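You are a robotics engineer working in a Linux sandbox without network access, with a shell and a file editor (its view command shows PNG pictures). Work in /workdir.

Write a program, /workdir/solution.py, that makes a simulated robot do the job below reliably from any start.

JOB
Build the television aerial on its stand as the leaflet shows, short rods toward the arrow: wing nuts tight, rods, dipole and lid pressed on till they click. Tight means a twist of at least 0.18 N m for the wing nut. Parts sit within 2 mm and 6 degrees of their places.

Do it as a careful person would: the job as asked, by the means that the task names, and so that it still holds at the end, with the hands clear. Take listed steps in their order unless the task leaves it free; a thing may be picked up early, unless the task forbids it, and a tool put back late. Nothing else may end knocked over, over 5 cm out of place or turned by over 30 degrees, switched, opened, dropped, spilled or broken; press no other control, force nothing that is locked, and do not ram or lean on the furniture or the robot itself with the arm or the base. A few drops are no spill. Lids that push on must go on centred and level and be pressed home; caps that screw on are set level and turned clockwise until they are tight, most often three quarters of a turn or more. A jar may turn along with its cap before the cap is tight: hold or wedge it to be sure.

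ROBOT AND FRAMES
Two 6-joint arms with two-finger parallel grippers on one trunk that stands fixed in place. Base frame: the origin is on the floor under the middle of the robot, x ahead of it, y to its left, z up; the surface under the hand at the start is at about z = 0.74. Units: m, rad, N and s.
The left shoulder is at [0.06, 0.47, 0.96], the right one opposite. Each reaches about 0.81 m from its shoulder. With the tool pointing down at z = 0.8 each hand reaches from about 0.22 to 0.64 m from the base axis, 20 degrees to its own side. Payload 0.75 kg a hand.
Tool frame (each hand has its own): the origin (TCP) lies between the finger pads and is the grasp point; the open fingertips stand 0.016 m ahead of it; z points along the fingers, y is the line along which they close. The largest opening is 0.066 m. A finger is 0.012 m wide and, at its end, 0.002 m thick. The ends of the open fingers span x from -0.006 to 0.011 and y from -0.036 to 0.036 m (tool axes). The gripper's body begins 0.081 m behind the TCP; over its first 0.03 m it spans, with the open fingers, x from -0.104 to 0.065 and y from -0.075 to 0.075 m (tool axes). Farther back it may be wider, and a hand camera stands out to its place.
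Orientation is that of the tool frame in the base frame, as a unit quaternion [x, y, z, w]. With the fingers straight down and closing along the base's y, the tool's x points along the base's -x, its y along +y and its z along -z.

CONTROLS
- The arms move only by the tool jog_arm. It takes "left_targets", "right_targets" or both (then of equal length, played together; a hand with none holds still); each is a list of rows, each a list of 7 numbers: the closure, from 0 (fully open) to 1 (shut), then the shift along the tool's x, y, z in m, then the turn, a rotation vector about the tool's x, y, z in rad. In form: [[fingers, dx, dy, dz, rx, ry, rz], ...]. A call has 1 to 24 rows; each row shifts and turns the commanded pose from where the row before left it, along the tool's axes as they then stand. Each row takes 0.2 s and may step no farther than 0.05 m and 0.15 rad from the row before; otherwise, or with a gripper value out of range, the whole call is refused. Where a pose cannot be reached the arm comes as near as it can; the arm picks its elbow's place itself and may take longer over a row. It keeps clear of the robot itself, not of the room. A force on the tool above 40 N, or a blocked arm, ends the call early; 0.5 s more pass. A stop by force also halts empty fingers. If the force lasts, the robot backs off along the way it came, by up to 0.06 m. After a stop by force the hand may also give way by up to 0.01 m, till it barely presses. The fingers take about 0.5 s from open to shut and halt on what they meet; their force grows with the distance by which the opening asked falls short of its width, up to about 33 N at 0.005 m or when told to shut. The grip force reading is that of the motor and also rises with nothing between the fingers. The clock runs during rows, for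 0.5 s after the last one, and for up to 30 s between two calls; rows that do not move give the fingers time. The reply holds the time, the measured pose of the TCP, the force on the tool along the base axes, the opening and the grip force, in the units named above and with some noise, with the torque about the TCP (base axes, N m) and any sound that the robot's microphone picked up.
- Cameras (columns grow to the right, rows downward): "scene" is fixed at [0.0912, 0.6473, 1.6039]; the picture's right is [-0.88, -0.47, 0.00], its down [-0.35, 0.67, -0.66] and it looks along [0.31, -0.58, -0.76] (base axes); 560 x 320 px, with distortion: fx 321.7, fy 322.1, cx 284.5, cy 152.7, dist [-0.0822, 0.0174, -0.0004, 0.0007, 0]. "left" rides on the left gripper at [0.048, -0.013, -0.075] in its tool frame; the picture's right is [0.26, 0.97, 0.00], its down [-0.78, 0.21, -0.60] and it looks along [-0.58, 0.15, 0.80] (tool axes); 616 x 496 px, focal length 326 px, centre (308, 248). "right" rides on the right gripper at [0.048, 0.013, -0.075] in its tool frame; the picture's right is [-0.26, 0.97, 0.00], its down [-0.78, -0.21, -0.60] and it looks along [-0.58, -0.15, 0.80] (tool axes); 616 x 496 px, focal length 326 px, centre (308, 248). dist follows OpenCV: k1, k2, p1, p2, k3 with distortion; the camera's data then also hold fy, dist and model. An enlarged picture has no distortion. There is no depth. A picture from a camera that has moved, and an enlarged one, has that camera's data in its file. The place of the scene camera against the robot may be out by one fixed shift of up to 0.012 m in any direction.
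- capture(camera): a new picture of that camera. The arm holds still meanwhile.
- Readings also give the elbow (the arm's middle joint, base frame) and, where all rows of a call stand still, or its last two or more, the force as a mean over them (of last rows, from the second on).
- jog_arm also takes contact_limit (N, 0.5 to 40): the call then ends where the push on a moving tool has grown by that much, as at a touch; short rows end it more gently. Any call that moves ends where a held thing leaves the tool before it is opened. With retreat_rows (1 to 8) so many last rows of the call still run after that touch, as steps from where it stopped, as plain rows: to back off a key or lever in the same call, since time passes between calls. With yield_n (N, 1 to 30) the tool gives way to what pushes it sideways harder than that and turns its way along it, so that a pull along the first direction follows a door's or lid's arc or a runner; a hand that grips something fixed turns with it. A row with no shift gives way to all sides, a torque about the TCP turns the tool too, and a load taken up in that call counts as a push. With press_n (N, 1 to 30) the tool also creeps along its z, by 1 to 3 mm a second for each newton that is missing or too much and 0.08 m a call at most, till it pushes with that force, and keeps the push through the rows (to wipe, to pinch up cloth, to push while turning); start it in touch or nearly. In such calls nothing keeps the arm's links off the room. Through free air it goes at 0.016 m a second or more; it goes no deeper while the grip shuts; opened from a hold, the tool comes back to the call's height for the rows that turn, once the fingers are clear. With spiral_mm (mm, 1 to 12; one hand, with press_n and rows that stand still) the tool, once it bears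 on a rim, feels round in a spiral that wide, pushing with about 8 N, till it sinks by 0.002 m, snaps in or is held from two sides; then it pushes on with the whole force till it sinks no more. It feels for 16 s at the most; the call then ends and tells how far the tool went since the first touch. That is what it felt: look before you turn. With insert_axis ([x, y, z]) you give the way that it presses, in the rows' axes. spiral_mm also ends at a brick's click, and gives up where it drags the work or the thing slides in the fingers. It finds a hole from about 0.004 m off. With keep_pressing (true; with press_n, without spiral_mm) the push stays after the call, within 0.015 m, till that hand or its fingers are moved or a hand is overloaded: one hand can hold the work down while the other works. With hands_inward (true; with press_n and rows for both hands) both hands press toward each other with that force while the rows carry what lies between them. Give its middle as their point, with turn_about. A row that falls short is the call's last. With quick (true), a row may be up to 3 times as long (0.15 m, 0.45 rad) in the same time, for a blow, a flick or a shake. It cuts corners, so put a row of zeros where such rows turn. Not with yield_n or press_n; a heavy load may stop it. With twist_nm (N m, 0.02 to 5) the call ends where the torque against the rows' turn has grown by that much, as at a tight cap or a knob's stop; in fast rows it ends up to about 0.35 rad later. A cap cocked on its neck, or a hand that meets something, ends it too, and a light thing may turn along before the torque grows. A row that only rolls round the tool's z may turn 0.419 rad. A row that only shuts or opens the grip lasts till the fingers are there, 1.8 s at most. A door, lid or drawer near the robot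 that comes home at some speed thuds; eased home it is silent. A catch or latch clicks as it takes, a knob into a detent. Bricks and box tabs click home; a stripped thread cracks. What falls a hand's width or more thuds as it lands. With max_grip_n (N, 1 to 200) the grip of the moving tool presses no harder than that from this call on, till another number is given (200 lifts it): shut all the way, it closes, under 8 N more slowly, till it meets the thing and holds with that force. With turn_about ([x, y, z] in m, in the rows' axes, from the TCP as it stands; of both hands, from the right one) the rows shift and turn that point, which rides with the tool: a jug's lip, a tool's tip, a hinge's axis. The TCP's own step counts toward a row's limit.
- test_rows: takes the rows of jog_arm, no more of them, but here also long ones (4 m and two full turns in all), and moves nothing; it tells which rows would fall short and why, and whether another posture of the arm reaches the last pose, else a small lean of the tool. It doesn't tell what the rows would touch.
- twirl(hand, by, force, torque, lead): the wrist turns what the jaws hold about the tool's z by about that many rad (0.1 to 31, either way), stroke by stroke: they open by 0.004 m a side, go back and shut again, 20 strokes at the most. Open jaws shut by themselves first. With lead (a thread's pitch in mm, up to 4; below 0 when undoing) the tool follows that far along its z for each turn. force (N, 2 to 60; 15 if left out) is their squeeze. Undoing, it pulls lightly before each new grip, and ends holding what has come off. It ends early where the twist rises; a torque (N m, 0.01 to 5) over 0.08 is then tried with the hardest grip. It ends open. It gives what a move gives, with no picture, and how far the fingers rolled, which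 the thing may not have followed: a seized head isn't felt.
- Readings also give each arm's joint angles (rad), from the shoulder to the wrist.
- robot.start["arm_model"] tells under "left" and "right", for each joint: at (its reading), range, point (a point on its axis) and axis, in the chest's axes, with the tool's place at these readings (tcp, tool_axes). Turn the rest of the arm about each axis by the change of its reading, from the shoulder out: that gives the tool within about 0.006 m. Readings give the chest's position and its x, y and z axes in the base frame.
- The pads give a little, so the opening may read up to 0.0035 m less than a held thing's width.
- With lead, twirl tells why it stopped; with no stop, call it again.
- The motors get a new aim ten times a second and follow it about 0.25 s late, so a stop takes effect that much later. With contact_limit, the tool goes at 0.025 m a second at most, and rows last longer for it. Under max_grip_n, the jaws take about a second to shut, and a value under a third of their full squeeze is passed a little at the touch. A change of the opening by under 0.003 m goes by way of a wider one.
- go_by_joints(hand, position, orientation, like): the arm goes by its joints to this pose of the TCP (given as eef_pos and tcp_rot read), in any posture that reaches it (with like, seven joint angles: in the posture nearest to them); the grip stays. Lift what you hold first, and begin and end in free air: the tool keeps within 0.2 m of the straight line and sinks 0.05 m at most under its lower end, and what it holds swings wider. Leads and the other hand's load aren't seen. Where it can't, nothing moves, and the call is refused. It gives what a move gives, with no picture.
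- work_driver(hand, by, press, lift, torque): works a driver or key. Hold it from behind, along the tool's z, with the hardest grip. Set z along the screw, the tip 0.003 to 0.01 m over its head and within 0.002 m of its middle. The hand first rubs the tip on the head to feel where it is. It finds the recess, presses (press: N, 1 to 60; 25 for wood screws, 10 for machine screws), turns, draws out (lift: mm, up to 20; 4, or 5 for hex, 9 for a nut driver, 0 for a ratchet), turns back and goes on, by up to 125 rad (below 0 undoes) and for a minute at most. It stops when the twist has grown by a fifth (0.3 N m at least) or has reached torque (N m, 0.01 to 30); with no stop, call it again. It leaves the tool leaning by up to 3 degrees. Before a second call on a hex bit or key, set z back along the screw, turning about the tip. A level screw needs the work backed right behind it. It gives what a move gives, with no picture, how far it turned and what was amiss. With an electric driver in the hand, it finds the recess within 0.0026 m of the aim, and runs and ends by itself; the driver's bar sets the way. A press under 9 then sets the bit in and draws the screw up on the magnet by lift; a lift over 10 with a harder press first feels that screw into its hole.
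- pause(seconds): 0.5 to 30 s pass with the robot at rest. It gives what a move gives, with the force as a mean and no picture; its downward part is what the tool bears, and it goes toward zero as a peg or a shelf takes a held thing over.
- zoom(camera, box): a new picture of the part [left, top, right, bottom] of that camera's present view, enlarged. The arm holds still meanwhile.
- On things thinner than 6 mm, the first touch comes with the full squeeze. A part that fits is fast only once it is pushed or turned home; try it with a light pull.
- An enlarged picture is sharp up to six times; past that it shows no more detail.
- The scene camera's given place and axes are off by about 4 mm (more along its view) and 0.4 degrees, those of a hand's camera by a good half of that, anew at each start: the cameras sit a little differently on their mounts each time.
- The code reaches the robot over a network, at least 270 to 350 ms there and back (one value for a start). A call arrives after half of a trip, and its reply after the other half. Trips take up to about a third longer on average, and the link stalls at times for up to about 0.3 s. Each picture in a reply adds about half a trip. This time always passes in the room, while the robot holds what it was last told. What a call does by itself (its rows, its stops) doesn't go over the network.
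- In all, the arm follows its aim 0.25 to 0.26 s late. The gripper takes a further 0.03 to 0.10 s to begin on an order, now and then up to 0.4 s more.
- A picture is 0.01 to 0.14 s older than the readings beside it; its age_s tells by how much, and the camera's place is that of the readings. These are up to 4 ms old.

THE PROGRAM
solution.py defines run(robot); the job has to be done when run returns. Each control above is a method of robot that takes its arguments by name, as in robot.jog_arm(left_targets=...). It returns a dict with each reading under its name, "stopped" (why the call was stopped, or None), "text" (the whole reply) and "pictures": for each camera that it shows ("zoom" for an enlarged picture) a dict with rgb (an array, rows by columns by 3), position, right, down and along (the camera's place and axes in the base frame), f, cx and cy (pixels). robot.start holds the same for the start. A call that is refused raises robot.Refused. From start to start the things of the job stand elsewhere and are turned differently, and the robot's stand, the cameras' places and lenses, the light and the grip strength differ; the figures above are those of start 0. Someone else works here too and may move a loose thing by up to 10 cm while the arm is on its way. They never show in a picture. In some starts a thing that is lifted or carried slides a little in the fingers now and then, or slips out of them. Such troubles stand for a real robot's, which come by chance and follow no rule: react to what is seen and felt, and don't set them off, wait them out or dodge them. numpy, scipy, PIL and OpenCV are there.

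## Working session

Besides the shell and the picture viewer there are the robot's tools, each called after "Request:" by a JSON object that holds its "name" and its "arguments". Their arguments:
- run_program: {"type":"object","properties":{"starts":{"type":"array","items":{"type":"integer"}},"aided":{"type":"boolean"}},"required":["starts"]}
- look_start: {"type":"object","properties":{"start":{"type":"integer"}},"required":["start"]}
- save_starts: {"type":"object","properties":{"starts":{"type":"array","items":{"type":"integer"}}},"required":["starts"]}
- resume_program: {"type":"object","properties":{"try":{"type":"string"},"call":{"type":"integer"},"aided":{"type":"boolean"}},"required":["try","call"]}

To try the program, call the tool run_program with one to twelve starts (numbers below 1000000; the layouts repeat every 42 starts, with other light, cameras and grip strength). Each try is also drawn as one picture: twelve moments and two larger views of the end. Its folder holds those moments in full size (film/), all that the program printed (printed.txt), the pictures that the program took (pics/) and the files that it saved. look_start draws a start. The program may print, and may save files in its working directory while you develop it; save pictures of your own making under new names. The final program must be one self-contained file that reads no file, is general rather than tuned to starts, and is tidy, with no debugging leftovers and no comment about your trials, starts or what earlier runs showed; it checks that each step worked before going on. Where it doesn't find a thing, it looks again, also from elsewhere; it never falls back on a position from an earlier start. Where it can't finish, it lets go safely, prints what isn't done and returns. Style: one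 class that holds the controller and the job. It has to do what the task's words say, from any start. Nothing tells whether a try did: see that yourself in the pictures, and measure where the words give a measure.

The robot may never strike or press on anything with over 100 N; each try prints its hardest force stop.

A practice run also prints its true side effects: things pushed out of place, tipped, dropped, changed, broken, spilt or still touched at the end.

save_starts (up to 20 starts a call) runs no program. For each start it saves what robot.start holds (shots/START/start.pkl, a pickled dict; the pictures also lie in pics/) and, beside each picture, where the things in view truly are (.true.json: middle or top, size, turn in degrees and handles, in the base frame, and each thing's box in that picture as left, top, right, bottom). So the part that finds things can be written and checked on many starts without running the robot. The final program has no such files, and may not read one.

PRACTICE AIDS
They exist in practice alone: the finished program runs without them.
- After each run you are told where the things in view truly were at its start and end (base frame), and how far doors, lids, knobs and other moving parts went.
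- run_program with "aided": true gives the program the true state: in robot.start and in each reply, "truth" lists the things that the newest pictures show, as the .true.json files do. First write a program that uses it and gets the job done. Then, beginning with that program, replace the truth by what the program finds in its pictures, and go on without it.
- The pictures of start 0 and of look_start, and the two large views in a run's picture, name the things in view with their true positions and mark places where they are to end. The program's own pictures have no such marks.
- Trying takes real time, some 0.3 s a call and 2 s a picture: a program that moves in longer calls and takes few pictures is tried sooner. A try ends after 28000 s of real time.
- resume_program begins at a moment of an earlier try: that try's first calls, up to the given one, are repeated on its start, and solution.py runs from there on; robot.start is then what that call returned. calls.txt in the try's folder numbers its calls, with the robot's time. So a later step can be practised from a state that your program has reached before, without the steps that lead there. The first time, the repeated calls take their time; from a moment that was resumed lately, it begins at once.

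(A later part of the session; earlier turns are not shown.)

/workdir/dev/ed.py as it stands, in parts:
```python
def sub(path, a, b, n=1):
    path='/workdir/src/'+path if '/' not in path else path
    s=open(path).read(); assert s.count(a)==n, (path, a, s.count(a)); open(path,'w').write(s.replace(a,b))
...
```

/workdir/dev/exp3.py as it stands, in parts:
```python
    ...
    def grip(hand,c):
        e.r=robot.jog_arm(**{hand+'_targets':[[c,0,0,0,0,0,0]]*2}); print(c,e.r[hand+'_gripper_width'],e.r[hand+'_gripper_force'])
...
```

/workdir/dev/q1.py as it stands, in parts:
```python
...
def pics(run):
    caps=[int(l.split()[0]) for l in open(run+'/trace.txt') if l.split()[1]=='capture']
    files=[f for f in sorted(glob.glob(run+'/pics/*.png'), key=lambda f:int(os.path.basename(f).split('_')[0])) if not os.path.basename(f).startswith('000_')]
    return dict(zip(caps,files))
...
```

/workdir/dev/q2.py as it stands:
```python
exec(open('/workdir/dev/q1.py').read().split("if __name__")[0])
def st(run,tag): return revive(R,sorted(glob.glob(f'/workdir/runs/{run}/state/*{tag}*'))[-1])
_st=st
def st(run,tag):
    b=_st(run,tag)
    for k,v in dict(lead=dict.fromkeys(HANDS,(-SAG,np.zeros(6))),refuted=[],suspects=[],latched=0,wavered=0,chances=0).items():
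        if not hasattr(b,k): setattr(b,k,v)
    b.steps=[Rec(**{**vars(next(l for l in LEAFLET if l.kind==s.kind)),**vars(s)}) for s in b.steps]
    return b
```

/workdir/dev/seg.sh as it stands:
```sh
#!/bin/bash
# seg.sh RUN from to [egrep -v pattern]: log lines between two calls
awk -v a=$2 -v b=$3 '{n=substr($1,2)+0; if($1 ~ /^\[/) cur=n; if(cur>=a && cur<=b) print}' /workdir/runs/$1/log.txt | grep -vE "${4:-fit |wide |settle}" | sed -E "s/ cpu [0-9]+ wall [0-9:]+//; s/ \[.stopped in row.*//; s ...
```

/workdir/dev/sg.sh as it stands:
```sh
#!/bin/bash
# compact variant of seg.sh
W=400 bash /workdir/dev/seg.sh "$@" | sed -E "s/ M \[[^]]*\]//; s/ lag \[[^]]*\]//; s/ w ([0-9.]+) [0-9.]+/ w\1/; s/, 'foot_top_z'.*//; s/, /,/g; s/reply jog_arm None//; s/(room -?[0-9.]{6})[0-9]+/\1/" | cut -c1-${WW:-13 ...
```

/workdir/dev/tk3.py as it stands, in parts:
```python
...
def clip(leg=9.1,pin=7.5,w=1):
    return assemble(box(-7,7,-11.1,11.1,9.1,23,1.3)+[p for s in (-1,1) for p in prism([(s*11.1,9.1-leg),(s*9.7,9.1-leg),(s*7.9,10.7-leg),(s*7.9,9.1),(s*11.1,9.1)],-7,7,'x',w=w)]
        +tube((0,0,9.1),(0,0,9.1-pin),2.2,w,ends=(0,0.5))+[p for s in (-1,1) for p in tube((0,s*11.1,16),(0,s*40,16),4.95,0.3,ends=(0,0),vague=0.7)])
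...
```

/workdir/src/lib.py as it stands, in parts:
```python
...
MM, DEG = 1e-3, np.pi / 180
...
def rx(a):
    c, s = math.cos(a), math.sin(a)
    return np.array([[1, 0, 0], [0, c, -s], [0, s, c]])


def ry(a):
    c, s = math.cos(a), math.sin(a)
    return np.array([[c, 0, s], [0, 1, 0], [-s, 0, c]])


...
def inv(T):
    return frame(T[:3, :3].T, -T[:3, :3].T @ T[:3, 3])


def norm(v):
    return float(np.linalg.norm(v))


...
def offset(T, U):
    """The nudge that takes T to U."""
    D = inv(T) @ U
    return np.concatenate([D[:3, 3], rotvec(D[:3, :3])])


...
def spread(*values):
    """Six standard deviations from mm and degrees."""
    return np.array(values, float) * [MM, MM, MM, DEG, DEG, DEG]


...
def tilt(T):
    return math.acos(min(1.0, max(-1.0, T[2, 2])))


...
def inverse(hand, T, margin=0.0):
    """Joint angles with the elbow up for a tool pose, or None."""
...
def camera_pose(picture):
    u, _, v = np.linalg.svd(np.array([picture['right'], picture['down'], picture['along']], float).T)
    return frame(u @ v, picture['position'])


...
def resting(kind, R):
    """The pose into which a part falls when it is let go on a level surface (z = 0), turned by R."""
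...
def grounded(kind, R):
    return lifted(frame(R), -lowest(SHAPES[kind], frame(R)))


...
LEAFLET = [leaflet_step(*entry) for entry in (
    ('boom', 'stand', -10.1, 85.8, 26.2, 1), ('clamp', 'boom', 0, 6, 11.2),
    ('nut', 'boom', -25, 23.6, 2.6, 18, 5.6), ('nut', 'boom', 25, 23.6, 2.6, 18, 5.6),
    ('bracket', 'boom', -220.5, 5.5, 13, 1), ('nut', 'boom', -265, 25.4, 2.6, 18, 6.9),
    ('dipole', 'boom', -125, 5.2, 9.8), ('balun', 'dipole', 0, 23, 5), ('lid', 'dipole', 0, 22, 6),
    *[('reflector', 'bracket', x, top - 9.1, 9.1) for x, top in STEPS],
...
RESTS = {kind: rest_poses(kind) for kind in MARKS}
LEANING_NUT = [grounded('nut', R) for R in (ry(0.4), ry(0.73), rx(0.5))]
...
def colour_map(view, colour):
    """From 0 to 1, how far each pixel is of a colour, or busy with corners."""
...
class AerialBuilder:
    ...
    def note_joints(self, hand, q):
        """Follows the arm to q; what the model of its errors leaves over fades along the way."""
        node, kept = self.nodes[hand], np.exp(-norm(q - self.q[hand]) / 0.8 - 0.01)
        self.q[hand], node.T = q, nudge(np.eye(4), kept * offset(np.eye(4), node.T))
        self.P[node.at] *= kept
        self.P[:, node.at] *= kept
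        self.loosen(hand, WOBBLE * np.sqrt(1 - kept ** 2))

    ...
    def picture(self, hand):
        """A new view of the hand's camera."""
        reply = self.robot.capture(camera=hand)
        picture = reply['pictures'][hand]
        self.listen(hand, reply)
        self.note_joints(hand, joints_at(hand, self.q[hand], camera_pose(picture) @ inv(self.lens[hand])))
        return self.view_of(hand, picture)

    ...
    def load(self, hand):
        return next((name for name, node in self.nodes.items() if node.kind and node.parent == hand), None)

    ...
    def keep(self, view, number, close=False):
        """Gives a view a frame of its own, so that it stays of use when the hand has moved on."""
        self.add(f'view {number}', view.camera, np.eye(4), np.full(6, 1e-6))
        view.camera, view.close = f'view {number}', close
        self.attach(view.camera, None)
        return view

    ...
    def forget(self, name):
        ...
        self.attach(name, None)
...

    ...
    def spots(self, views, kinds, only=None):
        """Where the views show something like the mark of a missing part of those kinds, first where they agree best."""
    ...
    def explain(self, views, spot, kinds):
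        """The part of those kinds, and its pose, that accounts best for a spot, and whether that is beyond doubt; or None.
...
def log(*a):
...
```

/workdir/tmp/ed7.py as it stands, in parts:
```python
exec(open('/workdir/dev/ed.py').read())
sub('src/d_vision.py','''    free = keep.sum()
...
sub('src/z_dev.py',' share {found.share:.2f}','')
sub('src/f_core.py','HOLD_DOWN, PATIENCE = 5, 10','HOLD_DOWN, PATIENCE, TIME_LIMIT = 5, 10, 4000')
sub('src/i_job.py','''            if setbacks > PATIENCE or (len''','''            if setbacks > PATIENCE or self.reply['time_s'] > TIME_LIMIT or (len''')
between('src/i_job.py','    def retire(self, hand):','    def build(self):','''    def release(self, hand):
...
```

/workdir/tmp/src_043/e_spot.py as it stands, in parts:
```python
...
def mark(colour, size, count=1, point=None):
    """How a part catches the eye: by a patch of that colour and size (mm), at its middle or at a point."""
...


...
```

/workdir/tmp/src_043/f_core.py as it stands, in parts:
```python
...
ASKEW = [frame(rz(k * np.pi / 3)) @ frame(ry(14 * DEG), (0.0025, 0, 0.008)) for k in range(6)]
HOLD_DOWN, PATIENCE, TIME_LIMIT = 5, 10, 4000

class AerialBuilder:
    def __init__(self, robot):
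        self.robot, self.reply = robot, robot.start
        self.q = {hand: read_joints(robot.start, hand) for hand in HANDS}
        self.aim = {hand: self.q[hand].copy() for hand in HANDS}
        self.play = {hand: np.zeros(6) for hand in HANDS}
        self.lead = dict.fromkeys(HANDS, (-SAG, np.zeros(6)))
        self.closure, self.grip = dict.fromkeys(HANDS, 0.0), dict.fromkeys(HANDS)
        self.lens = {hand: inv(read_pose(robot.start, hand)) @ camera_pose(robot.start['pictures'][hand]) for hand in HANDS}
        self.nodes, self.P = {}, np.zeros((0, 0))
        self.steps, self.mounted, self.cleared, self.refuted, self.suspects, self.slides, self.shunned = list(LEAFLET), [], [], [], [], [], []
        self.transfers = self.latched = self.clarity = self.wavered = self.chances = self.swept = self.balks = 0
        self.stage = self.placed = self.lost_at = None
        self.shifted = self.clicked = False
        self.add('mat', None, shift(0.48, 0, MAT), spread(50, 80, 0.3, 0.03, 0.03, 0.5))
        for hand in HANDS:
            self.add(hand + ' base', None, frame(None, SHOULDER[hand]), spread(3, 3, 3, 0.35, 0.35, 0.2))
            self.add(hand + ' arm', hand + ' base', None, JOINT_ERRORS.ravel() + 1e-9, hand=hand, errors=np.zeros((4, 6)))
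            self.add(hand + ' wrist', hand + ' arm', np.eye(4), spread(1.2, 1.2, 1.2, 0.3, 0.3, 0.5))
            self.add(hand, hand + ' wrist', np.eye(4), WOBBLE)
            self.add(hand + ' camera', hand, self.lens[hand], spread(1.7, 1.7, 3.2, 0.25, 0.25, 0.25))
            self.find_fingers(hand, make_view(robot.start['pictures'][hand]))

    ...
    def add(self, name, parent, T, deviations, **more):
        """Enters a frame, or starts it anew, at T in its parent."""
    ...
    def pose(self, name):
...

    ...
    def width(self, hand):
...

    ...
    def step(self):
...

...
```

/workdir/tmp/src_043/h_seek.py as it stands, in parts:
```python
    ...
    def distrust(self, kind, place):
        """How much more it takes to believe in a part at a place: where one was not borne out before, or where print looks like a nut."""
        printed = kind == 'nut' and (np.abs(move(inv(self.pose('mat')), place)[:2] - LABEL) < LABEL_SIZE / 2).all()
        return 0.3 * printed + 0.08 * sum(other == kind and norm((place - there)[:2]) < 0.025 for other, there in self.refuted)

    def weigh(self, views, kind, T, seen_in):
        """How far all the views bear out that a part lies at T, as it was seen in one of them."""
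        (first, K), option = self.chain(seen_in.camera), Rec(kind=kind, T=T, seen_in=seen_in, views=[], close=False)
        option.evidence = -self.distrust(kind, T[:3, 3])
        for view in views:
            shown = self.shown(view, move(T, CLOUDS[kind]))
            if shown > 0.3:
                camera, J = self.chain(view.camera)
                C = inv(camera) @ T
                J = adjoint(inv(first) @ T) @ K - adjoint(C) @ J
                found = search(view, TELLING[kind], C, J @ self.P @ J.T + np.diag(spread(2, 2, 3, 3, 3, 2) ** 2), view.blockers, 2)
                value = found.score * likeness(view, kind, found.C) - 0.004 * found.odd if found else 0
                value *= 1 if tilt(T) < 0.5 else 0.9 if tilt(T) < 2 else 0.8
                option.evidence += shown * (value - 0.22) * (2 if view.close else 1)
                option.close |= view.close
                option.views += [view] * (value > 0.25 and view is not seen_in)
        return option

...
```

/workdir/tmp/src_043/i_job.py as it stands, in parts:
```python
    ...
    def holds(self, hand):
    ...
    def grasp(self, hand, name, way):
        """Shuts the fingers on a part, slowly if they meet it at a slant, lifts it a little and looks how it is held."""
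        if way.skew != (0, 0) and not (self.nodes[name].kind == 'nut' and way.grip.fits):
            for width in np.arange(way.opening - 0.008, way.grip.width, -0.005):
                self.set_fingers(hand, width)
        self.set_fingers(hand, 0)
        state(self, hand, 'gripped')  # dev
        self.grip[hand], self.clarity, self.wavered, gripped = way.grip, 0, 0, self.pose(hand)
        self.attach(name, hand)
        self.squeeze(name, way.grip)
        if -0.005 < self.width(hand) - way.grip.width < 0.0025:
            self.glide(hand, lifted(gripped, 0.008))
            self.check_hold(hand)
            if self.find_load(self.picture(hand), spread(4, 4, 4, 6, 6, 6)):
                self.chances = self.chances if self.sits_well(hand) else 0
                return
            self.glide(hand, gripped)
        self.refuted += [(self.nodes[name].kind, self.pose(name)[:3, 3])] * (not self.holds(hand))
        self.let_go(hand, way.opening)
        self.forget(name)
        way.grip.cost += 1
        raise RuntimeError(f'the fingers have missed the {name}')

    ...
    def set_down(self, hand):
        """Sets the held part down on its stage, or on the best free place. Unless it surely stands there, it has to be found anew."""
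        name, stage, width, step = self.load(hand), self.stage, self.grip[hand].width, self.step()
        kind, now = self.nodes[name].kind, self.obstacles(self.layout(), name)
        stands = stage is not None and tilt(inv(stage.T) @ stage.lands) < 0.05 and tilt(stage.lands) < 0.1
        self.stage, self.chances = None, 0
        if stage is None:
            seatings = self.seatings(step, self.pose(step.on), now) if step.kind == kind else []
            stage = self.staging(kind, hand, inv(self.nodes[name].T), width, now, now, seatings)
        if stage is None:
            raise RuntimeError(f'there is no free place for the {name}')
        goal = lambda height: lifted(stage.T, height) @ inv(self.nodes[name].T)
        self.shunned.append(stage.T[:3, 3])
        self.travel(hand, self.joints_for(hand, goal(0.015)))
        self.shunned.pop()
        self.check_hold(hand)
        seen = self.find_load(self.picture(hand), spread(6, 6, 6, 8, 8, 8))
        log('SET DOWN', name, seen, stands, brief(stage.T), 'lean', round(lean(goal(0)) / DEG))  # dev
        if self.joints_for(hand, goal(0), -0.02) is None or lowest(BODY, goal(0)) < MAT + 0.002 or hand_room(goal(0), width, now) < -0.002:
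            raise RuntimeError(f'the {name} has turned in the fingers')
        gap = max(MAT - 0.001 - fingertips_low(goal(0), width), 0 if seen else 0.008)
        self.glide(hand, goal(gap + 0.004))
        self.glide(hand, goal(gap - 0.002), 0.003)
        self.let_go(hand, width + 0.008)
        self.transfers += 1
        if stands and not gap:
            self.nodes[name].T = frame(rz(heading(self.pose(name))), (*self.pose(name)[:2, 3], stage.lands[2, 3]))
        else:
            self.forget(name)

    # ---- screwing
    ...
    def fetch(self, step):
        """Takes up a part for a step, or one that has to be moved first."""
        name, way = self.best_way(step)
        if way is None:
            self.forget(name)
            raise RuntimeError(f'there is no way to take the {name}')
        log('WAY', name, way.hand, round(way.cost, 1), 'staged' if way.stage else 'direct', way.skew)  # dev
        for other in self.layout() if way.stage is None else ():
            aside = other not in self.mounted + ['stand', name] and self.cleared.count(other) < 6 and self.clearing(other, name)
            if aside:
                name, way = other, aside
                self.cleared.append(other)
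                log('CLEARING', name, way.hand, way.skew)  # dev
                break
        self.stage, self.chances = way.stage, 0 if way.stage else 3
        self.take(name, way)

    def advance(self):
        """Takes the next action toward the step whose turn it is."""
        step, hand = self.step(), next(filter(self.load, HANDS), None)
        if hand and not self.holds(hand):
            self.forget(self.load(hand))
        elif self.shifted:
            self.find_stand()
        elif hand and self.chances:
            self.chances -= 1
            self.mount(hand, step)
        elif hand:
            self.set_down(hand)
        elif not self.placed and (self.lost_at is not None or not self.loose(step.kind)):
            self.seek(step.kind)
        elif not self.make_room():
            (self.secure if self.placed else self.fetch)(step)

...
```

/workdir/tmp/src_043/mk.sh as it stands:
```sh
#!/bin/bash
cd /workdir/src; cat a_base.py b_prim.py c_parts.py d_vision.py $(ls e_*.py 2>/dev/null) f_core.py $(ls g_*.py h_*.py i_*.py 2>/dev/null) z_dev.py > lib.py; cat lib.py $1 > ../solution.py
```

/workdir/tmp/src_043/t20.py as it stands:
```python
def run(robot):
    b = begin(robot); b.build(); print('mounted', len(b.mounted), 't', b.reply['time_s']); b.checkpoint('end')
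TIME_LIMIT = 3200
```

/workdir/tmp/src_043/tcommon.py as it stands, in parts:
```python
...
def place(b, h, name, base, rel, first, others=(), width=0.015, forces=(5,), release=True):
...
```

```bash
cd /workdir; grep -hE "accepted refl|take refl|likeness refl|WAY refl" runs/043_start57/log.txt | cut -c1-120; grep -h "spot.*reflector" runs/043_start57/log.txt | cut -c1-110 | awk -F'[][]' '{n[$2]++; if(n[$2]<=3 && ($2<140||($2>1093&&$2<1160))) print}' | head -30; grep -h "accepted nut 3" runs/043_start42/log.txt | cut -c1-120; sed -n 1,32p src/e_spot.py | cut -c1-200; sed -n '/^def within_reach/,/^def rod_rolls/p' src/e_spot.py; sed -n '/^def lying_doubt/,$p' src/e_spot.py; ls runs/043_start57/pics | sed -n 4,8p
```

```text
[29] accepted reflector 1 0.74 [436.  343.1 739. ] yaw 90.6 up [1.9 5.5] 4 low 738
[34] accepted reflector 2 1.43 [435.9 390.8 746.2] yaw 90.1 up [  1.  -14.1] 6 low 744
[974] WAY reflector 1 left 2.9 direct (0, 0)
[977]    likeness reflector 1 (0.62, 1.0)
[977] take reflector 1 left change [-3.6  2.8 -0.7  1.7 -5.6 -0.6] opening 0.024 lean 16 False
[1008] WAY reflector 2 left 2.5 direct (0, 0)
[1011]    likeness reflector 2 (0.66, 0.95)
[1011] take reflector 2 left change [-0.4 -0.2 -0.1 -0.3  0.4  0.5] opening 0.024 lean 0 False
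[1488] accepted reflector 3 2.01 [428.9 419.1 757.4] yaw 94.3 up [-4.1 57.1] 12 low 750
[29]   spot [436. 339.] view 0 2.0 ['reflector 0.74 t1', 'reflector 0.27 t91']
[29]   spot [438. 385.] view 4 1.75 ['reflector 0.19 t11', 'reflector -0.63 t98']
[29]   spot [436. 386.] view 2 1.72 ['reflector 0.22 t2', 'reflector 0.07 t95']
[34]   spot [437. 384.] view 13 1.95 ['reflector 1.43 t16', 'reflector 0.51 t177']
[90]   spot [ 372. -498.] view 11 1.49 ['reflector -0.65 t4', 'reflector -0.55 t175']
[90]   spot [ 375. -488.] view 9 1.46 ['reflector -1.27 t174']
[104]   spot [ 364. -501.] view 43 1.43 ['reflector -0.88 t0', 'reflector -1.09 t92']
[110]   spot [563. 450.] view 45 1.25 ['reflector -1.24 t2']
[130]   spot [219. 566.] view 52 0.96 ['reflector -1.37 t110']
[1122]   spot [376. 416.] view 1 1.44 ['reflector -0.35 t14']
[1122]   spot [322. 419.] view 3 1.42 ['reflector -0.14 t21']
[1122]   spot [ 605. -424.] view 11 1.36 ['reflector -0.17 t1', 'reflector -0.01 t93']
[1127]   spot [317. 422.] view 13 1.19 ['reflector -0.25 t2', 'reflector -0.49 t176']
[1132]   spot [ 605. -421.] view 15 1.45 ['reflector -0.22 t5', 'reflector -0.00 t165']
[1132]   spot [ 631. -420.] view 15 1.37 ['reflector -0.06 t179']
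[1132]   spot [ 604. -426.] view 14 1.25 ['reflector -0.00 t8']
[1153]   spot [678. 180.] view 23 1.07 ['reflector -0.01 t4']
[34] accepted nut 3 0.92 [392.7 446.9 738.1] yaw 165.4 up [-0.5 57.3] 4 low 731
[812] accepted nut 3 0.42 [381.8 186.8 758.5] yaw 137.8 up [32.5 35.3] 4 low 747
[844] accepted nut 3 1.48 [377.6 101.3 745.8] yaw 12.2 up [ -1.5 -57.3] 3 low 738
[901] accepted nut 3 0.35 [375.  143.9 742.9] yaw -153.5 up [-47.6  30.2] 2 low 731
[934] accepted nut 3 0.59 [378.9 225.2 744.4] yaw -174.3 up [ 3.3 -1.4] 1 low 744


# ---------------------------------------------------------------- telling the parts in a picture
def rest_poses(kind):
    """The ways in which a part can lie on a level surface (z = 0), upright first."""
    poses = [grounded(kind, np.eye(3))]
    for R in {'stand': (), 'boom': (), 'dipole': (ry(1.5), rx(3.1))}.get(kind, (rx(1.5), rx(-1.5), ry(1.5), ry(-1.5), ry(0.8), ry(-0.8), rx(3.1))):
        T = resting(kind, R)
        twins = [T[2, :3]] + [T[2, :3] * [-1, -1, 1]] * (kind != 'bracket')
        if T[2] @ np.append(np.array(MIDDLES[kind]) * MM, 1) < 0.042 and all(U[2, :3] @ up < 0.98 for U in poses for up in twins):
            poses.append(T)
    return poses


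def mark(colour, size, count=1, point=None):
    """How a part catches the eye: by a patch of that colour and size (mm), at its middle or at a point."""
    return Rec(colour=colour, size=size * MM, count=count, point=point)


MARKS = {'stand': mark('white', 30, point=(122, 0, 8.5)), 'dipole': mark('white', 45), 'lid': mark('orange', 45), 'clamp': mark('brass', 30),
         'boom': mark('long', 15), 'balun': mark('green', 30), **{colour: mark(colour, 17, 2) for colour in ('red', 'yellow', 'green')},
         'bracket': mark('black', 35), 'reflector': mark('black', 17, 3), 'nut': mark('busy', 18, 3)}
FAMILIES = [('lid',), ('dipole', 'stand'), ('red',), ('yellow', 'clamp'), ('green', 'balun'), ('reflector', 'bracket'), ('boom',), ('nut',)]
SURVEY = ((0.4, 0.05), (0.57, 0.1), (0.38, 0.28), (0.58, 0.32), (0.4, 0.52), (0.6, 0.52))
TELLING = {**SHAPES, 'boom': assemble(boom_shape(0.05))}
BOOM_TWINS = [frame(rz(a), (x * MM, 0, 0)) for x, a in ((55, 0), (-55, 0), (0, np.pi), (26, np.pi), (55, np.pi), (-55, np.pi))]
LABEL, LABEL_SIZE = np.array([-0.161, 0.405]), np.array([0.036, 0.09])
RESTS = {kind: rest_poses(kind) for kind in MARKS}
LEANING_NUT = [grounded('nut', R) for R in (ry(0.4), ry(0.73), rx(0.5))]
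HUES = {'red': (-20, 11), 'orange': (11, 33), 'yellow': (31, 68), 'green': (80, 165), 'blue': (192, 232)}


def within_reach(points):
    return (points[:, 0] > 0.2) & (np.min([np.linalg.norm(points[:, :2] - SHOULDER[hand][:2], axis=1) for hand in HANDS], 0) < 0.8)


def patches(view, camera, kind, free):
    """The clearest patches like a part's mark in the free area of a picture: strength, place in the picture and on the table."""
    mark = MARKS[kind]
    if mark.colour == 'long':
        lines = cv2.createLineSegmentDetector().detect(cv2.cvtColor(view.rgb, cv2.COLOR_RGB2GRAY))[0]
        lines = np.zeros((0, 2, 2)) if lines is None else lines.reshape(-1, 2, 2).clip(0, view.size - 1)
        found = [(norm(b - a) / 300, (a + b) / 2) for a, b in lines if free[tuple(((a + b) / 2).astype(int)[::-1])]]
    else:
        sigma, level = 0.3 * mark.size * view.f / (camera[2, 3] - MAT), colour_map(view, mark.colour)
        around = cv2.blur(level * np.maximum(free, np.float32(0.3)), (int(8 * sigma) | 1,) * 2)
        found = peaks(cv2.GaussianBlur(level * free, (0, 0), sigma) - around, 60)
    spots = [Rec(value=value, view=view, uv=uv, place=on_plane(view, camera, uv, MAT + 0.015)[0]) for value, uv in found if value > 0.15]
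    return [spot for k, spot in enumerate(spots)
            if within_reach(spot.place[None])[0] and all(norm(spot.place - other.place) > 0.015 for other in spots[:k])]


def bearings(view, camera, uv, radius, free):
    """The three directions on the table in which most edges run around a pixel."""
    (x0, y0), (x1, y1) = np.maximum(uv - radius, 0).astype(int), (uv + radius + 1).astype(int)
    gx, gy = [g[y0:y1, x0:x1].sum(2) * free[y0:y1, x0:x1] for g in slopes(view, 1.5)]
    sizes = np.hypot(gx, gy)
    votes = np.bincount((np.arctan2(gx, -gy) / DEG % 180).astype(int).ravel() % 180, (sizes / (sizes + 30)).ravel() ** 2, 180)
    votes = np.convolve(np.tile(votes, 3), [1, 2, 3, 4, 3, 2, 1], 'same')[170:370].astype(np.float32)
    angles = [(k - 9.5) * DEG for _, (k, _) in peaks(cv2.dilate(votes[None], np.ones((1, 1))), 12) if 10 <= k < 190][:3]
    ways = [np.diff(on_plane(view, camera, [uv, uv + [np.cos(a), np.sin(a)]], MAT), axis=0)[0] for a in angles]
    return [math.atan2(y, x) for x, y, _ in ways]


def guesses(spot, camera, kind, free):
    """The poses worth trying for a part at a spot."""
    mark, view = MARKS[kind], spot.view
    yaws = bearings(view, camera, spot.uv, (0.012 if kind == 'boom' else 0.055) * view.f / (camera[2, 3] - MAT), free)
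    yaws = np.arange(6) * np.pi / 12 if kind == 'nut' else yaws[:1 if kind == 'boom' else 3]
    poses = []
    for rest in RESTS[kind] + LEANING_NUT * (kind == 'nut' and view.close):
        point = move(rest, np.array(mark.point or MIDDLES[kind]) * MM)
        place = on_plane(view, camera, spot.uv, MAT + point[2])[0]
        quarters = (0, 2) if kind == 'boom' else (0, 1) if tilt(rest) < 0.1 and kind not in ('stand', 'bracket') else range(4)
        poses += [frame(rz(yaw + k * np.pi / 2), place) @ shift(x) @ shift(*-point) @ rest
                  for yaw in yaws for k in quarters for x in (np.arange(-0.28, 0.29, 0.025) if kind == 'boom' else (0,))]
    return poses


def likeness(view, kind, C):
    """From 0 to 1, how well the colours of a picture agree with a part at C."""
    colour, solids = MARKS[kind].colour, SHAPES[kind].solids
    area = lambda chosen, grow=0: silhouette(view, [(Rec(solids=chosen), C)], grow) & view.free
    body, tubes = (solids[:-2], solids[-2:]) if kind in ROD_LENGTHS else (solids, [])
    inside, around = area(body), area(body, 8) & ~area(body, 3)
    if inside.sum() < 10 or around.sum() < 10:
        return 0.5
    if colour in ('white', 'long', 'busy'):
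        agreement = [2 - 2.2 * sum(colour_map(view, hue)[inside].mean() for hue in HUES)]
    else:
        contrast = colour_map(view, colour)[inside].mean() - colour_map(view, 'yellow' if colour == 'brass' else colour)[around].mean()
        agreement = [(3 if kind == 'balun' else 2.2) * contrast, 12 * colour_map(view, 'yellow' if colour == 'brass' else colour)[inside].mean()]
    agreement += [2.5 * colour_map(view, 'silver')[mask].mean() - 0.3 for mask in (area([tube]) for tube in tubes) if mask.sum() > 30]
    return float(np.clip(min(agreement), 0, 1))


def rod_rolls(view, camera, kind, T, blockers):
def lying_doubt(kind, T, sideways):
    """The covariance of a part that lies about at T, give or take some mm sideways. A small foot may lean on the mat's edge."""
    A, leaning = adjoint(frame(rz(math.atan2(T[0, 1], T[1, 1])) @ T[:3, :3])), 9 if kind in SMALL or kind in ROD_LENGTHS else 3
    sloping = 320 / ROD_LENGTHS[kind] if kind in ROD_LENGTHS else leaning
    return A @ np.diag(spread(sideways, sideways, 5, sloping, leaning, 5) ** 2) @ A.T


def matches(view, camera, kind, poses, blockers):
    """The poses (base frame) of the best upright and the best other fit of a part near any of the given ones."""
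    eye, shape, ranked = inv(camera), TELLING[kind], []
    point, shrink = np.array(MARKS[kind].point or MIDDLES[kind]) * MM, 2 if kind in ('nut', 'boom') else 3
    cells = int(np.ceil((0.008 + 0.35 * MARKS[kind].size) * view.f / (camera[2, 3] - MAT) / shrink))
    for T in poses:
        for value, cell in peaks(slide(view, shape, eye @ T, cells, shrink), 1):
            middle = move(T, point)
            moved = on_plane(view, camera, project(view, move(eye, middle)) + (cell - cells) * shrink, middle[2])[0] - middle
            ranked.append((value, shift(*moved) @ T))
    ranked = [T for _, T in sorted(ranked, key=lambda item: -item[0])]
    best = []
    for starts in ([T for T in ranked if tilt(T) < 0.1], [T for T in ranked if tilt(T) >= 0.1]):
        fits = []
        for T in starts[:4]:
            found = fit(view, shape, eye @ T, eye @ T, lying_doubt(kind, T, 8), 7, overlapping(view, shape, eye @ T, blockers))
            if found and found.score > 0.2:
                fits.append((found.score * likeness(view, kind, found.C) - 0.004 * found.odd, camera @ found.C))
        best += sorted(fits, key=lambda item: -item[0])[:1]
    return [T for value, T in best if value > max(0.18, 0.85 * best[0][0])]
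000_right.png
000_scene.json
000_scene.png
004_left.json
004_left.png
```

```bash
cd /workdir/tmp; cat ../dev/plan.py | head -30 | cut -c1-220; cat > v1.py <<'E'
exec(open('/workdir/dev/plan.py').read())
P=pics('/workdir/runs/043_start42'); a=[cv2.imread(P[k]) for k in sorted(P) if 407<k<428][:6]
P=pics('/workdir/runs/043_start57'); ks=[k for k in sorted(P) if 1093<k<1115]; print(ks); b=[cv2.imread(P[k]) for k in ks][:6]
f=lambda L,crop:[cv2.resize(x[150:350,180:430] if crop else x,(400,322)) for x in L]
a=f(a,1); b=f(b,0)
cv2.imwrite('a.png',np.vstack([np.hstack(a[2:6]),np.hstack(b[:4]),np.hstack(b[4:6]+a[:2])]))
E
python3 v1.py
```

```text
exec(open('/workdir/dev/q2.py').read())
def draw(b,pts,extra=[],f='/workdir/tmp/a.png'):
    im=np.full((600,1400,3),255,np.uint8)
    P=lambda p:(int(700-p[1]*1000),int(770-p[0]*1000))
    c=move(b.pose('mat'),np.array([(x,y,0) for x,y in ((-.18,-.45),(.18,-.45),(.18,.45),(-.18,.45))]))
    cv2.polylines(im,[np.array([P(p) for p in c])],True,(255,0,0))
    for p in pts: cv2.circle(im,P(p),1,(0,0,0) if p[2]<0.8 else (0,160,0))
    for p in extra: cv2.circle(im,P(p),2,(0,0,255))
    cv2.imwrite(f,im)
[1096, 1098, 1101, 1103, 1105, 1107, 1111, 1113]
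```

View /workdir/tmp/a.png

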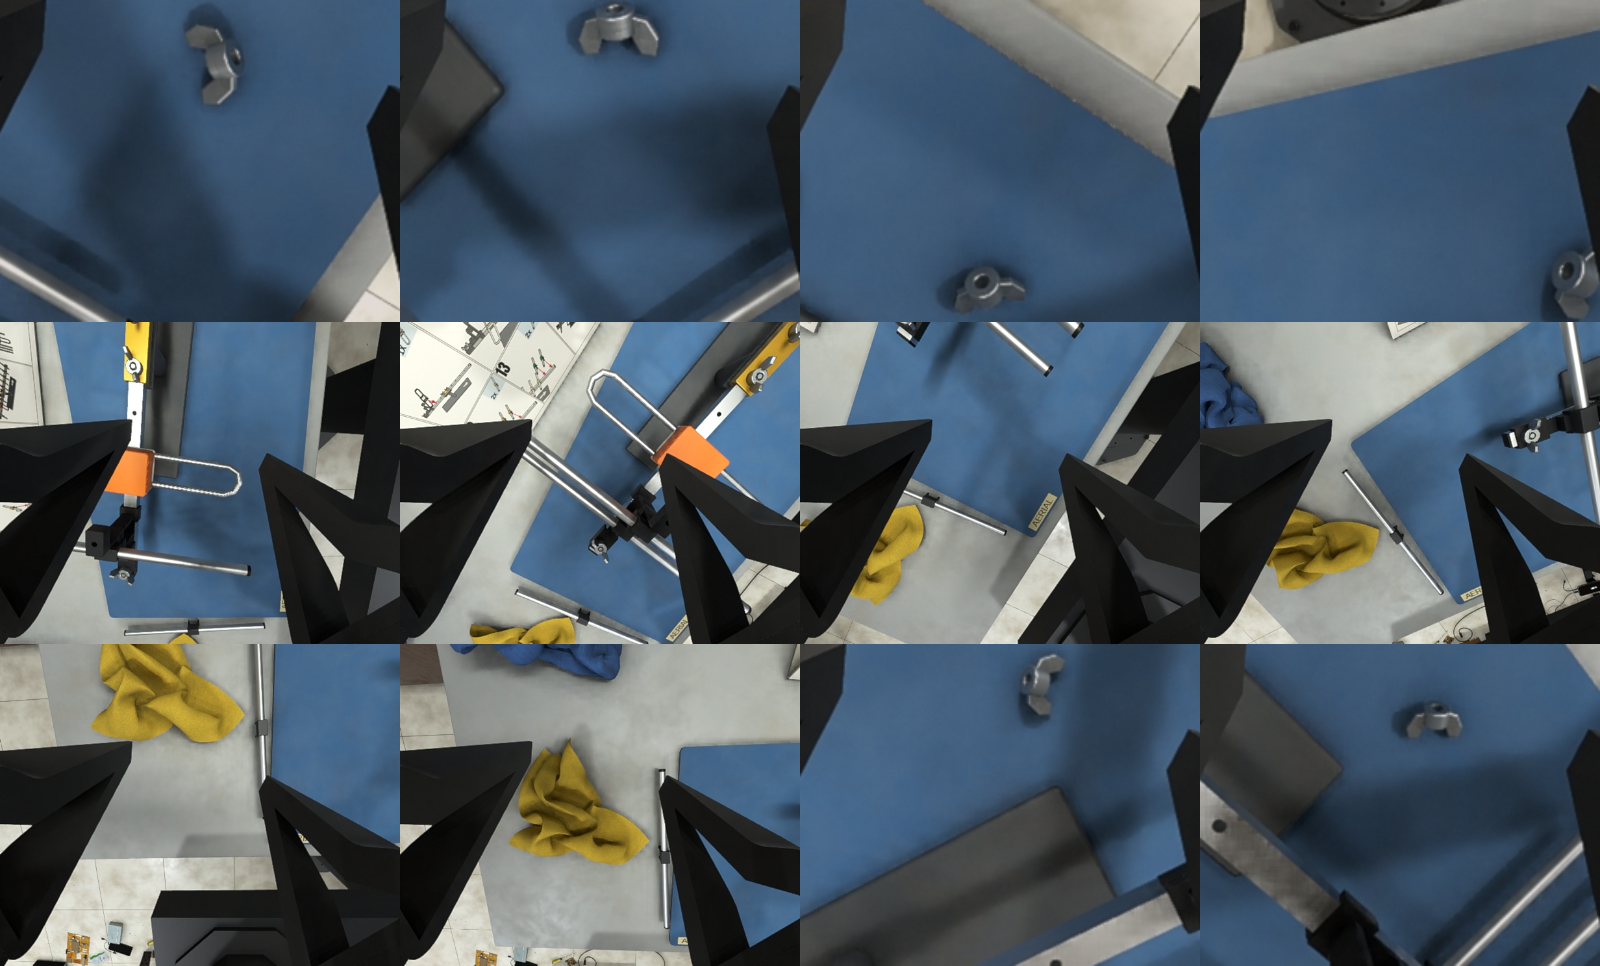

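```bash
cd /workdir/tmp; cat > v2.py <<'E'
exec(open('/workdir/dev/plan.py').read())
AerialBuilder.trace_fit=lambda *a:None
def setup(run,tag,ks,close=()):
    b=st(run,tag); P=pics('/workdir/runs/'+run); views=[]
    for k in [k for k in sorted(P) if ks[0]<=k<=ks[1]]:
        f=P[k]; hand=f.split('_')[-1][:-4]; pic=load(f)
        b.robot=Rec(start=b.robot.start, capture=lambda camera: dict(pictures={camera:pic}, text=''))
        q=inverse(hand,camera_pose(pic)@inv(b.lens[hand]),-0.2); b.note_joints(hand,q)
        views.append(b.keep(b.picture(hand),len(views),k in close))
    return b,views
if __name__=='__main__':
  b,views=setup('043_start57','1093_done reflector 2',(1094,1122))
  sp=b.spots(views,('reflector','bracket'))
  print([(k,(s.place[:2]*1e3).round().tolist(),round(float(s.value),2),round(float(s.rank),2)) for k,s in enumerate(sp) if k<4 or norm(s.place[:2]-[0.428,0.425])<0.025])
  for s in [s for s in sp if norm(s.place[:2]-[0.428,0.425])<0.025][:4]:
    o=b.explain(views,s,('reflector',)); print(o and (round(o.evidence,2),round(tilt(o.T)/DEG),o.sure))
  cv2.imwrite('a.png',np.hstack([cv2.resize((colour_map(v,'black')*255*np.maximum(v.free,0.3)).astype(np.uint8),(400,322)) for v in views[1:5]]))
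E
python3 v2.py
```

```text
[(0, [600.0, -392.0], 0.56, 1.44), (1, [605.0, -424.0], 0.48, 1.36), (2, [602.0, -389.0], 0.46, 1.34), (3, [327.0, -495.0], 0.42, 1.32), (7, [438.0, 419.0], 0.43, 1.29), (17, [430.0, 428.0], 0.31, 1.18), (19, [427.0, 422.0], 0.42, 1.14), (176, [417.0, 447.0], 0.32, 0.57)]
(np.float64(0.15), 1, np.False_)
(np.float64(0.18), 92, np.False_)
(np.float64(0.15), 1, np.False_)
(np.float64(0.15), 100, np.False_)
```

View /workdir/tmp/a.png

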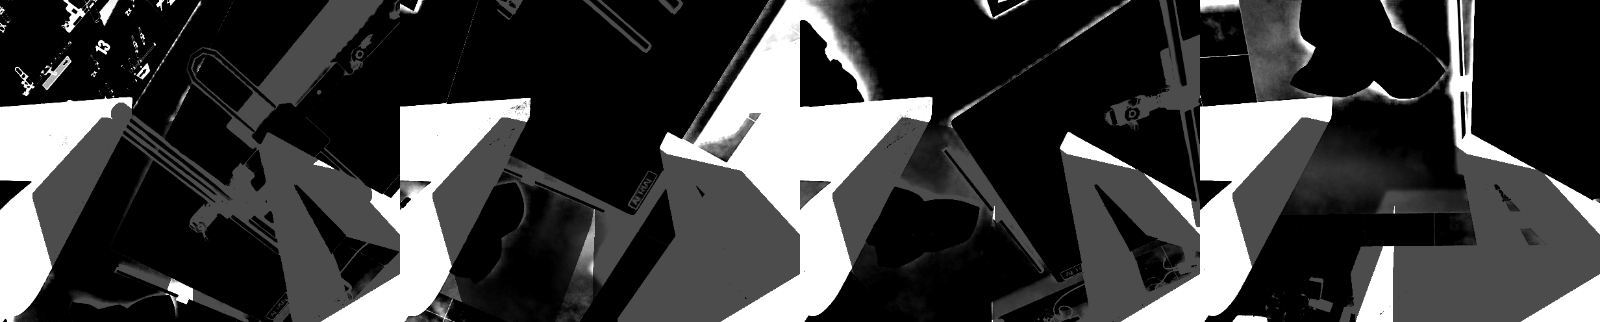

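```bash
cd /workdir/tmp; sed -i 's/views=\[\]$/views=[]; b.reply={**b.reply,"left_gripper_width":0.066,"right_gripper_width":0.066}/' v2.py; cat > v3.py <<'E'
exec(open('v2.py').read().split("if __name__")[0])
b,views=setup('043_start57','1093_done reflector 2',(1094,1122))
def show():
  sp=b.spots(views,('reflector','bracket'))
  print([(k,round(float(s.value),2),round(float(s.rank),2)) for k,s in enumerate(sp) if k<1 or norm(s.place[:2]-[0.428,0.425])<0.025]); return sp
sp=show()
for s in [s for s in sp if norm(s.place[:2]-[0.428,0.425])<0.025][:4]:
    t=time.time(); o=b.explain(views,s,('reflector',)); print(o and (round(float(o.evidence),2),round(tilt(o.T)/DEG)),round(time.time()-t,1))
old=colour_map
def colour_map(view,colour):
    m=old(view,colour)
    if colour!='black': return m
    v=view.rgb.max(2).astype(np.float32)/255
    return m*((0.66-v)/0.4).clip(0.3,1).astype(np.float32)
show()
E
cat > v4.py <<'E'
exec(open('v2.py').read().split("if __name__")[0])
P=pics('/workdir/runs/043_start42'); ks=[k for k in sorted(P) if 407<k<428]
for extra in ([],[rx(1.05),rx(2.15),rx(2.6),ry(2.5)]):
  LEANING_NUT+= [grounded('nut',R) for R in extra]
  b,views=setup('043_start42','0390_done bracket',(408,421),ks[2:]); b.forget('nut 3')
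  for s in b.spots(views,('nut',))[:4]:
    t=time.time(); o=b.explain(views,s,('nut',)); print((s.place[:2]*1e3).round(),s.view.close,o and (round(float(o.evidence),2),round(tilt(o.T)/DEG),o.T[2,:3].round(2)),round(time.time()-t,1))
print([(round(tilt(T)/DEG),T[2,:3].round(2)) for T in RESTS['nut']],[round(tilt(resting('nut',rx(a)))/DEG) for a in (1.8,2.0,2.15,2.4,2.8)])
E
(python3 v3.py > o3.txt 2>&1 &  python3 v4.py > o4.txt 2>&1; wait); cat o3.txt o4.txt; cd ..; WW=150 bash dev/sg.sh 043_start57 562 665 " fit | wide |settle|relaxed|spot|likeness|accepted" | head -30
```

```text
[(0, 0.48, 1.47), (24, 0.39, 1.25), (31, 0.36, 1.21), (36, 0.33, 1.18), (37, 0.33, 1.18), (39, 0.31, 1.17), (48, 0.34, 1.11), (57, 0.3, 1.06), (59, 0.28, 1.05), (112, 0.38, 0.81), (137, 0.32, 0.75)]
(0.86, 0) 1.9
(0.86, 1) 1.5
(0.86, 1) 1.5
(0.9, 2) 1.2
[(0, 0.45, 1.57), (1, 0.45, 1.57), (2, 0.45, 1.57), (3, 0.48, 1.52), (4, 0.46, 1.49), (5, 0.22, 1.3), (9, 0.32, 1.04)]
[383. 193.] False (-0.59, 14, array([-0.19, -0.15,  0.97])) 1.1
[382. 193.] False (0.35, 116, array([-0.  ,  0.9 , -0.44])) 0.5
[382. 194.] True (0.06, 109, array([-0.1 ,  0.94, -0.33])) 0.7
[383. 191.] True (-0.08, 85, array([-0.18,  0.98,  0.1 ])) 0.5
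[383. 193.] False (-0.59, 14, array([-0.19, -0.15,  0.97])) 1.0
[382. 193.] False (0.35, 116, array([-0.  ,  0.9 , -0.44])) 0.4
[382. 194.] True (0.29, 122, array([ 0.03,  0.84, -0.54])) 0.9
[383. 191.] True (0.33, 121, array([ 0.03,  0.86, -0.52])) 0.8
[(0, array([0., 0., 1.])), (90, array([-0.25,  0.97, -0.  ])), (180, array([ 0., -0., -1.]))] [90, 120, 117, 117, 117]
[562] NUT nut 2 1.6 True
[562] CHECKPOINT done nut 2 t 1147.4
[562] WAY dipole left 17.7 staged (0,0)
[562] travel left 38 spare 0.0 2
[566] take dipole left change [0.3 -1.3 0. -1.1 -1.5 0.] opening 0.042 lean 15 False
[568] SETBACK RuntimeError('the place is out of reach') 
[570] WAY dipole left 12.8 staged (0,0)
[570] travel left 42 spare -0.0 25
[574] take dipole left change [0.2 -5.3 8. 2. 6.8 0.7] opening 0.066 lean 42 False
[577] SETBACK RuntimeError('the hand has met something') 
[579] WAY dipole left 14.4 staged (0,0)
[579] travel left 30 spare 0.0 1
[582] take dipole left change [-8.8 1.1 -1.7 0.1 -2.7 0.4] opening 0.042 lean 15 False
[588] grasp error [-1.1 -0.8 -0.5 0.3 -0.1 -0.1]
[589] gripped F [-2.6,0.1,2.3] w0.0129 tool [413.1 433.8 772.9]
[592] SETBACK RuntimeError('the fingers have missed the dipole') 
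[592] travel left 10 spare 0.0 0
[595] travel left 10 spare 0.0 0
[597] travel left 10 spare 0.0 0
[599] travel left 11 spare 0.0 0
[601] travel left 15 spare 0.0 0
[603] travel left 6 spare 0.0 0
[605] WAY dipole left 15.5 staged (0,0)
[605] travel left 24 spare 0.0 1
[608] take dipole left change [-0.7 1.3 3.5 -1.4 -4.5 3.4] opening 0.042 lean 19 False
[608] WAY dipole left 13.2 staged (0,0)
[608] travel left 29 spare 0.0 1
[611] take dipole left change [14.1 -0.3 1.5 2.1 6.2 -3.8] opening 0.066 lean 44 False
[611] WAY dipole left 14.5 staged (0,0)
[611] travel left 29 spare 0.0 1
```

```bash
cd /workdir; for k in 43 45 46 50 53 58 60 64 76; do echo -n "$k: "; grep -hE "SETBACK|REFASTEN|thud" runs/043_start$k/log.txt | sed "s/SETBACK RuntimeError//; s/the //g; s/reply jog_arm//" | cut -c1-60 | tr '\n' ' '; echo; done
```

```text
43: 
45: [62] ('fingers have missed nut 2')  [689] REFASTEN ['dipole', 'lid'] 1 [804] ('reflector 3 sits badly in fingers')  
46: [779] ('hand was stopped on its way')  [835] ('hand was stopped on its way')  
50: [170] ('fingers have missed clamp')  [225] ('hand was stopped on its way')  
53: [291] ('nut 3 does not go on')  [614] ('hand was stopped on its way')  [930] ('hand was stopped on its way')  
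58: [289] ('hand has met something')  [316] ('boom is not where it was')  [599] ('boom is not where it was')  [810] ('lid has not stayed on its seat')  
60: 
64: [120] ('nut 1 has turned in fingers')  [146] ('fingers have missed nut 2')  [168] ('nut 2 has turned in fingers')  [737] REFASTEN ['dipole', 'lid'] 1 [995] ('hand was stopped on its way')  
76: [787] ('hand has met something')  [799] ('fingers have missed lid')  [818] ('no free way for hand')  [820] ('no free way for hand')  [822] ('no free way for hand')  [911] ('lid has not stayed on its seat')  [1143] ('red 1 sits badly in fingers')  
```

```bash
cd /workdir; cat > tmp/ed8.py <<'E'
exec(open('/workdir/dev/ed.py').read())
sub('src/e_spot.py','''        around = cv2.blur(level * np.maximum(free''','''        if mark.colour == 'black':
            level = level * ((168 - view.rgb.max(2).astype(np.float32)) / 102).clip(0.4, 1)
        around = cv2.blur(level * np.maximum(free''')
sub('src/e_spot.py','''    poses = [grounded(kind, np.eye(3))]
    for R in {'stand': (), 'boom': (), 'dipole': (ry(1.5), rx(3.1))}.get(kind, (rx(1.5), rx(-1.5), ry(1.5), ry(-1.5), ry(0.8), ry(-0.8), rx(3.1))):
''','''    poses, throws = [grounded(kind, np.eye(3))], (rx(1.5), rx(-1.5), ry(1.5), ry(-1.5), ry(0.8), ry(-0.8), rx(3.1))
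    for R in {'stand': (), 'boom': (), 'dipole': (ry(1.5), rx(3.1)), 'nut': (*throws, rx(2.15))}.get(kind, throws):
''')
sub('src/h_seek.py','0.9 if tilt(T) < 2 else 0.8','0.9 if tilt(T) < 2.3 else 0.8')
sub('src/h_seek.py','''or where print looks like a nut."""''','''or where print looks like a nut.

        It takes less where one has just been let go."""''')
sub('src/h_seek.py','''        return 0.3 * printed + 0.08 * sum(other == kind and norm((place - there)[:2]) < 0.025 for other, there in self.refuted)
''','''        near = lambda entries, reach: sum(other == kind and norm((place - there)[:2]) < reach for other, there in entries)
        return 0.3 * printed + 0.08 * near(self.refuted, 0.025) - 0.15 * near(self.expected, 0.04)
''')
sub('src/f_core.py','''        self.steps, self.mounted, self.cleared, self.refuted, self.suspects, self.slides, self.shunned = list(LEAFLET), [], [], [], [], [], []
''','''        self.steps, self.mounted, self.cleared, self.slides = list(LEAFLET), [], [], []
        self.refuted, self.expected, self.suspects, self.shunned = [], [], [], []
''')
sub('src/i_job.py','''stage.lands[2, 3]))
        else:
''','''stage.lands[2, 3]))
        else:
            self.expected = [(kind, stage.lands[:3, 3])]
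''')
sub('src/i_job.py','''        self.stage, self.chances = way.stage, 0 if way.stage else 3
''','''        self.stage, self.chances, self.expected = way.stage, 0 if way.stage else 3, []
''')
sub('src/i_job.py','''[:3, 3])] * (not self.holds(hand))''','''[:3, 3])] * bool(self.width(hand) < 0.45 * way.grip.width)''')
sub('src/i_job.py','''            self.forget(self.load(hand))
        elif self.shifted''','''            self.lose(hand, step)
        elif self.shifted''')
sub('src/i_job.py','''    def advance(self):
''','''    def lose(self, hand, step):
        """Takes in that a part has slipped out. If that was over its seat, it may well sit there."""
        name = self.load(hand)
        place = lambda seat: offset(self.pose(step.on) @ seat, self.pose(name))
        seat = min(step.seats, key=lambda seat: norm(place(seat)[3:]))
        if self.nodes[name].kind != step.kind or norm(place(seat)[:2]) > 0.025:
            return self.forget(name)
        self.add(name, step.on, seat, spread(1, 1, 2, 2, 2, 2), seat=seat)
        self.placed = Rec(name=name, hand=None, tries=0)

    def advance(self):
''')
sub('src/f_core.py','5, 10, 4000','5, 10, 3600')
E
python3 tmp/ed8.py; ./src/mk.sh t20.py; python3 dev/lint.py; cd tmp; cat > v5.py <<'E'
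exec(open('v2.py').read().split("if __name__")[0])
import inspect
new=patches; s=open('/workdir/tmp/src_043/e_spot.py').read(); exec(s[s.index('def patches'):s.index('def bearings')]); oldp=patches
for k in sys.argv[1:]:
    run='043_start'+k; L=open(f'/workdir/runs/{run}/log.txt').read()
    acc=[np.array([float(m[1]),float(m[2])])/1e3 for m in list(_re.finditer(r'accepted (?:reflector \d|bracket) \S+ \[ *(\S+) +(\S+)',L))[:4]]
    f=sorted(os.listdir(f'/workdir/runs/{run}/state'))[0][:-4]
    b,views=setup(run,f,(1,29))
    for n,node in b.nodes.items():
        if node.kind: node.kind=None
    out=[]
    for patches in (oldp,new):
        sp=b.spots(views,('reflector','bracket'))
        out.append([next((i for i,s in enumerate(sp) if norm(s.place[:2]-a)<0.03),None) for a in acc])
    print(k,*out,flush=True)
E
(timeout 50 python3 v5.py 42 43 45 46 50 53 > o3.txt 2>&1 & timeout 50 python3 v5.py 55 57 58 60 64 76 > o4.txt 2>&1; wait); cat o3.txt o4.txt | tail -14
```

```text
unused globals ['from_truth', 'json', 'sys']
double []
unknown attrs {'checkpoint', 'trace_fit', 'dump_views'} clash set() unused {'end', '__init__', 'build'}
Traceback (most recent call last):
  File "/workdir/tmp/v5.py", line 13, in <module>
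    sp=b.spots(views,('reflector','bracket'))
  File "<string>", line 1938, in spots
  File "<string>", line 1906, in distrust
AttributeError: 'AerialBuilder' object has no attribute 'expected'
Traceback (most recent call last):
  File "/workdir/tmp/v5.py", line 13, in <module>
    sp=b.spots(views,('reflector','bracket'))
  File "<string>", line 1938, in spots
  File "<string>", line 1906, in distrust
AttributeError: 'AerialBuilder' object has no attribute 'expected'
```

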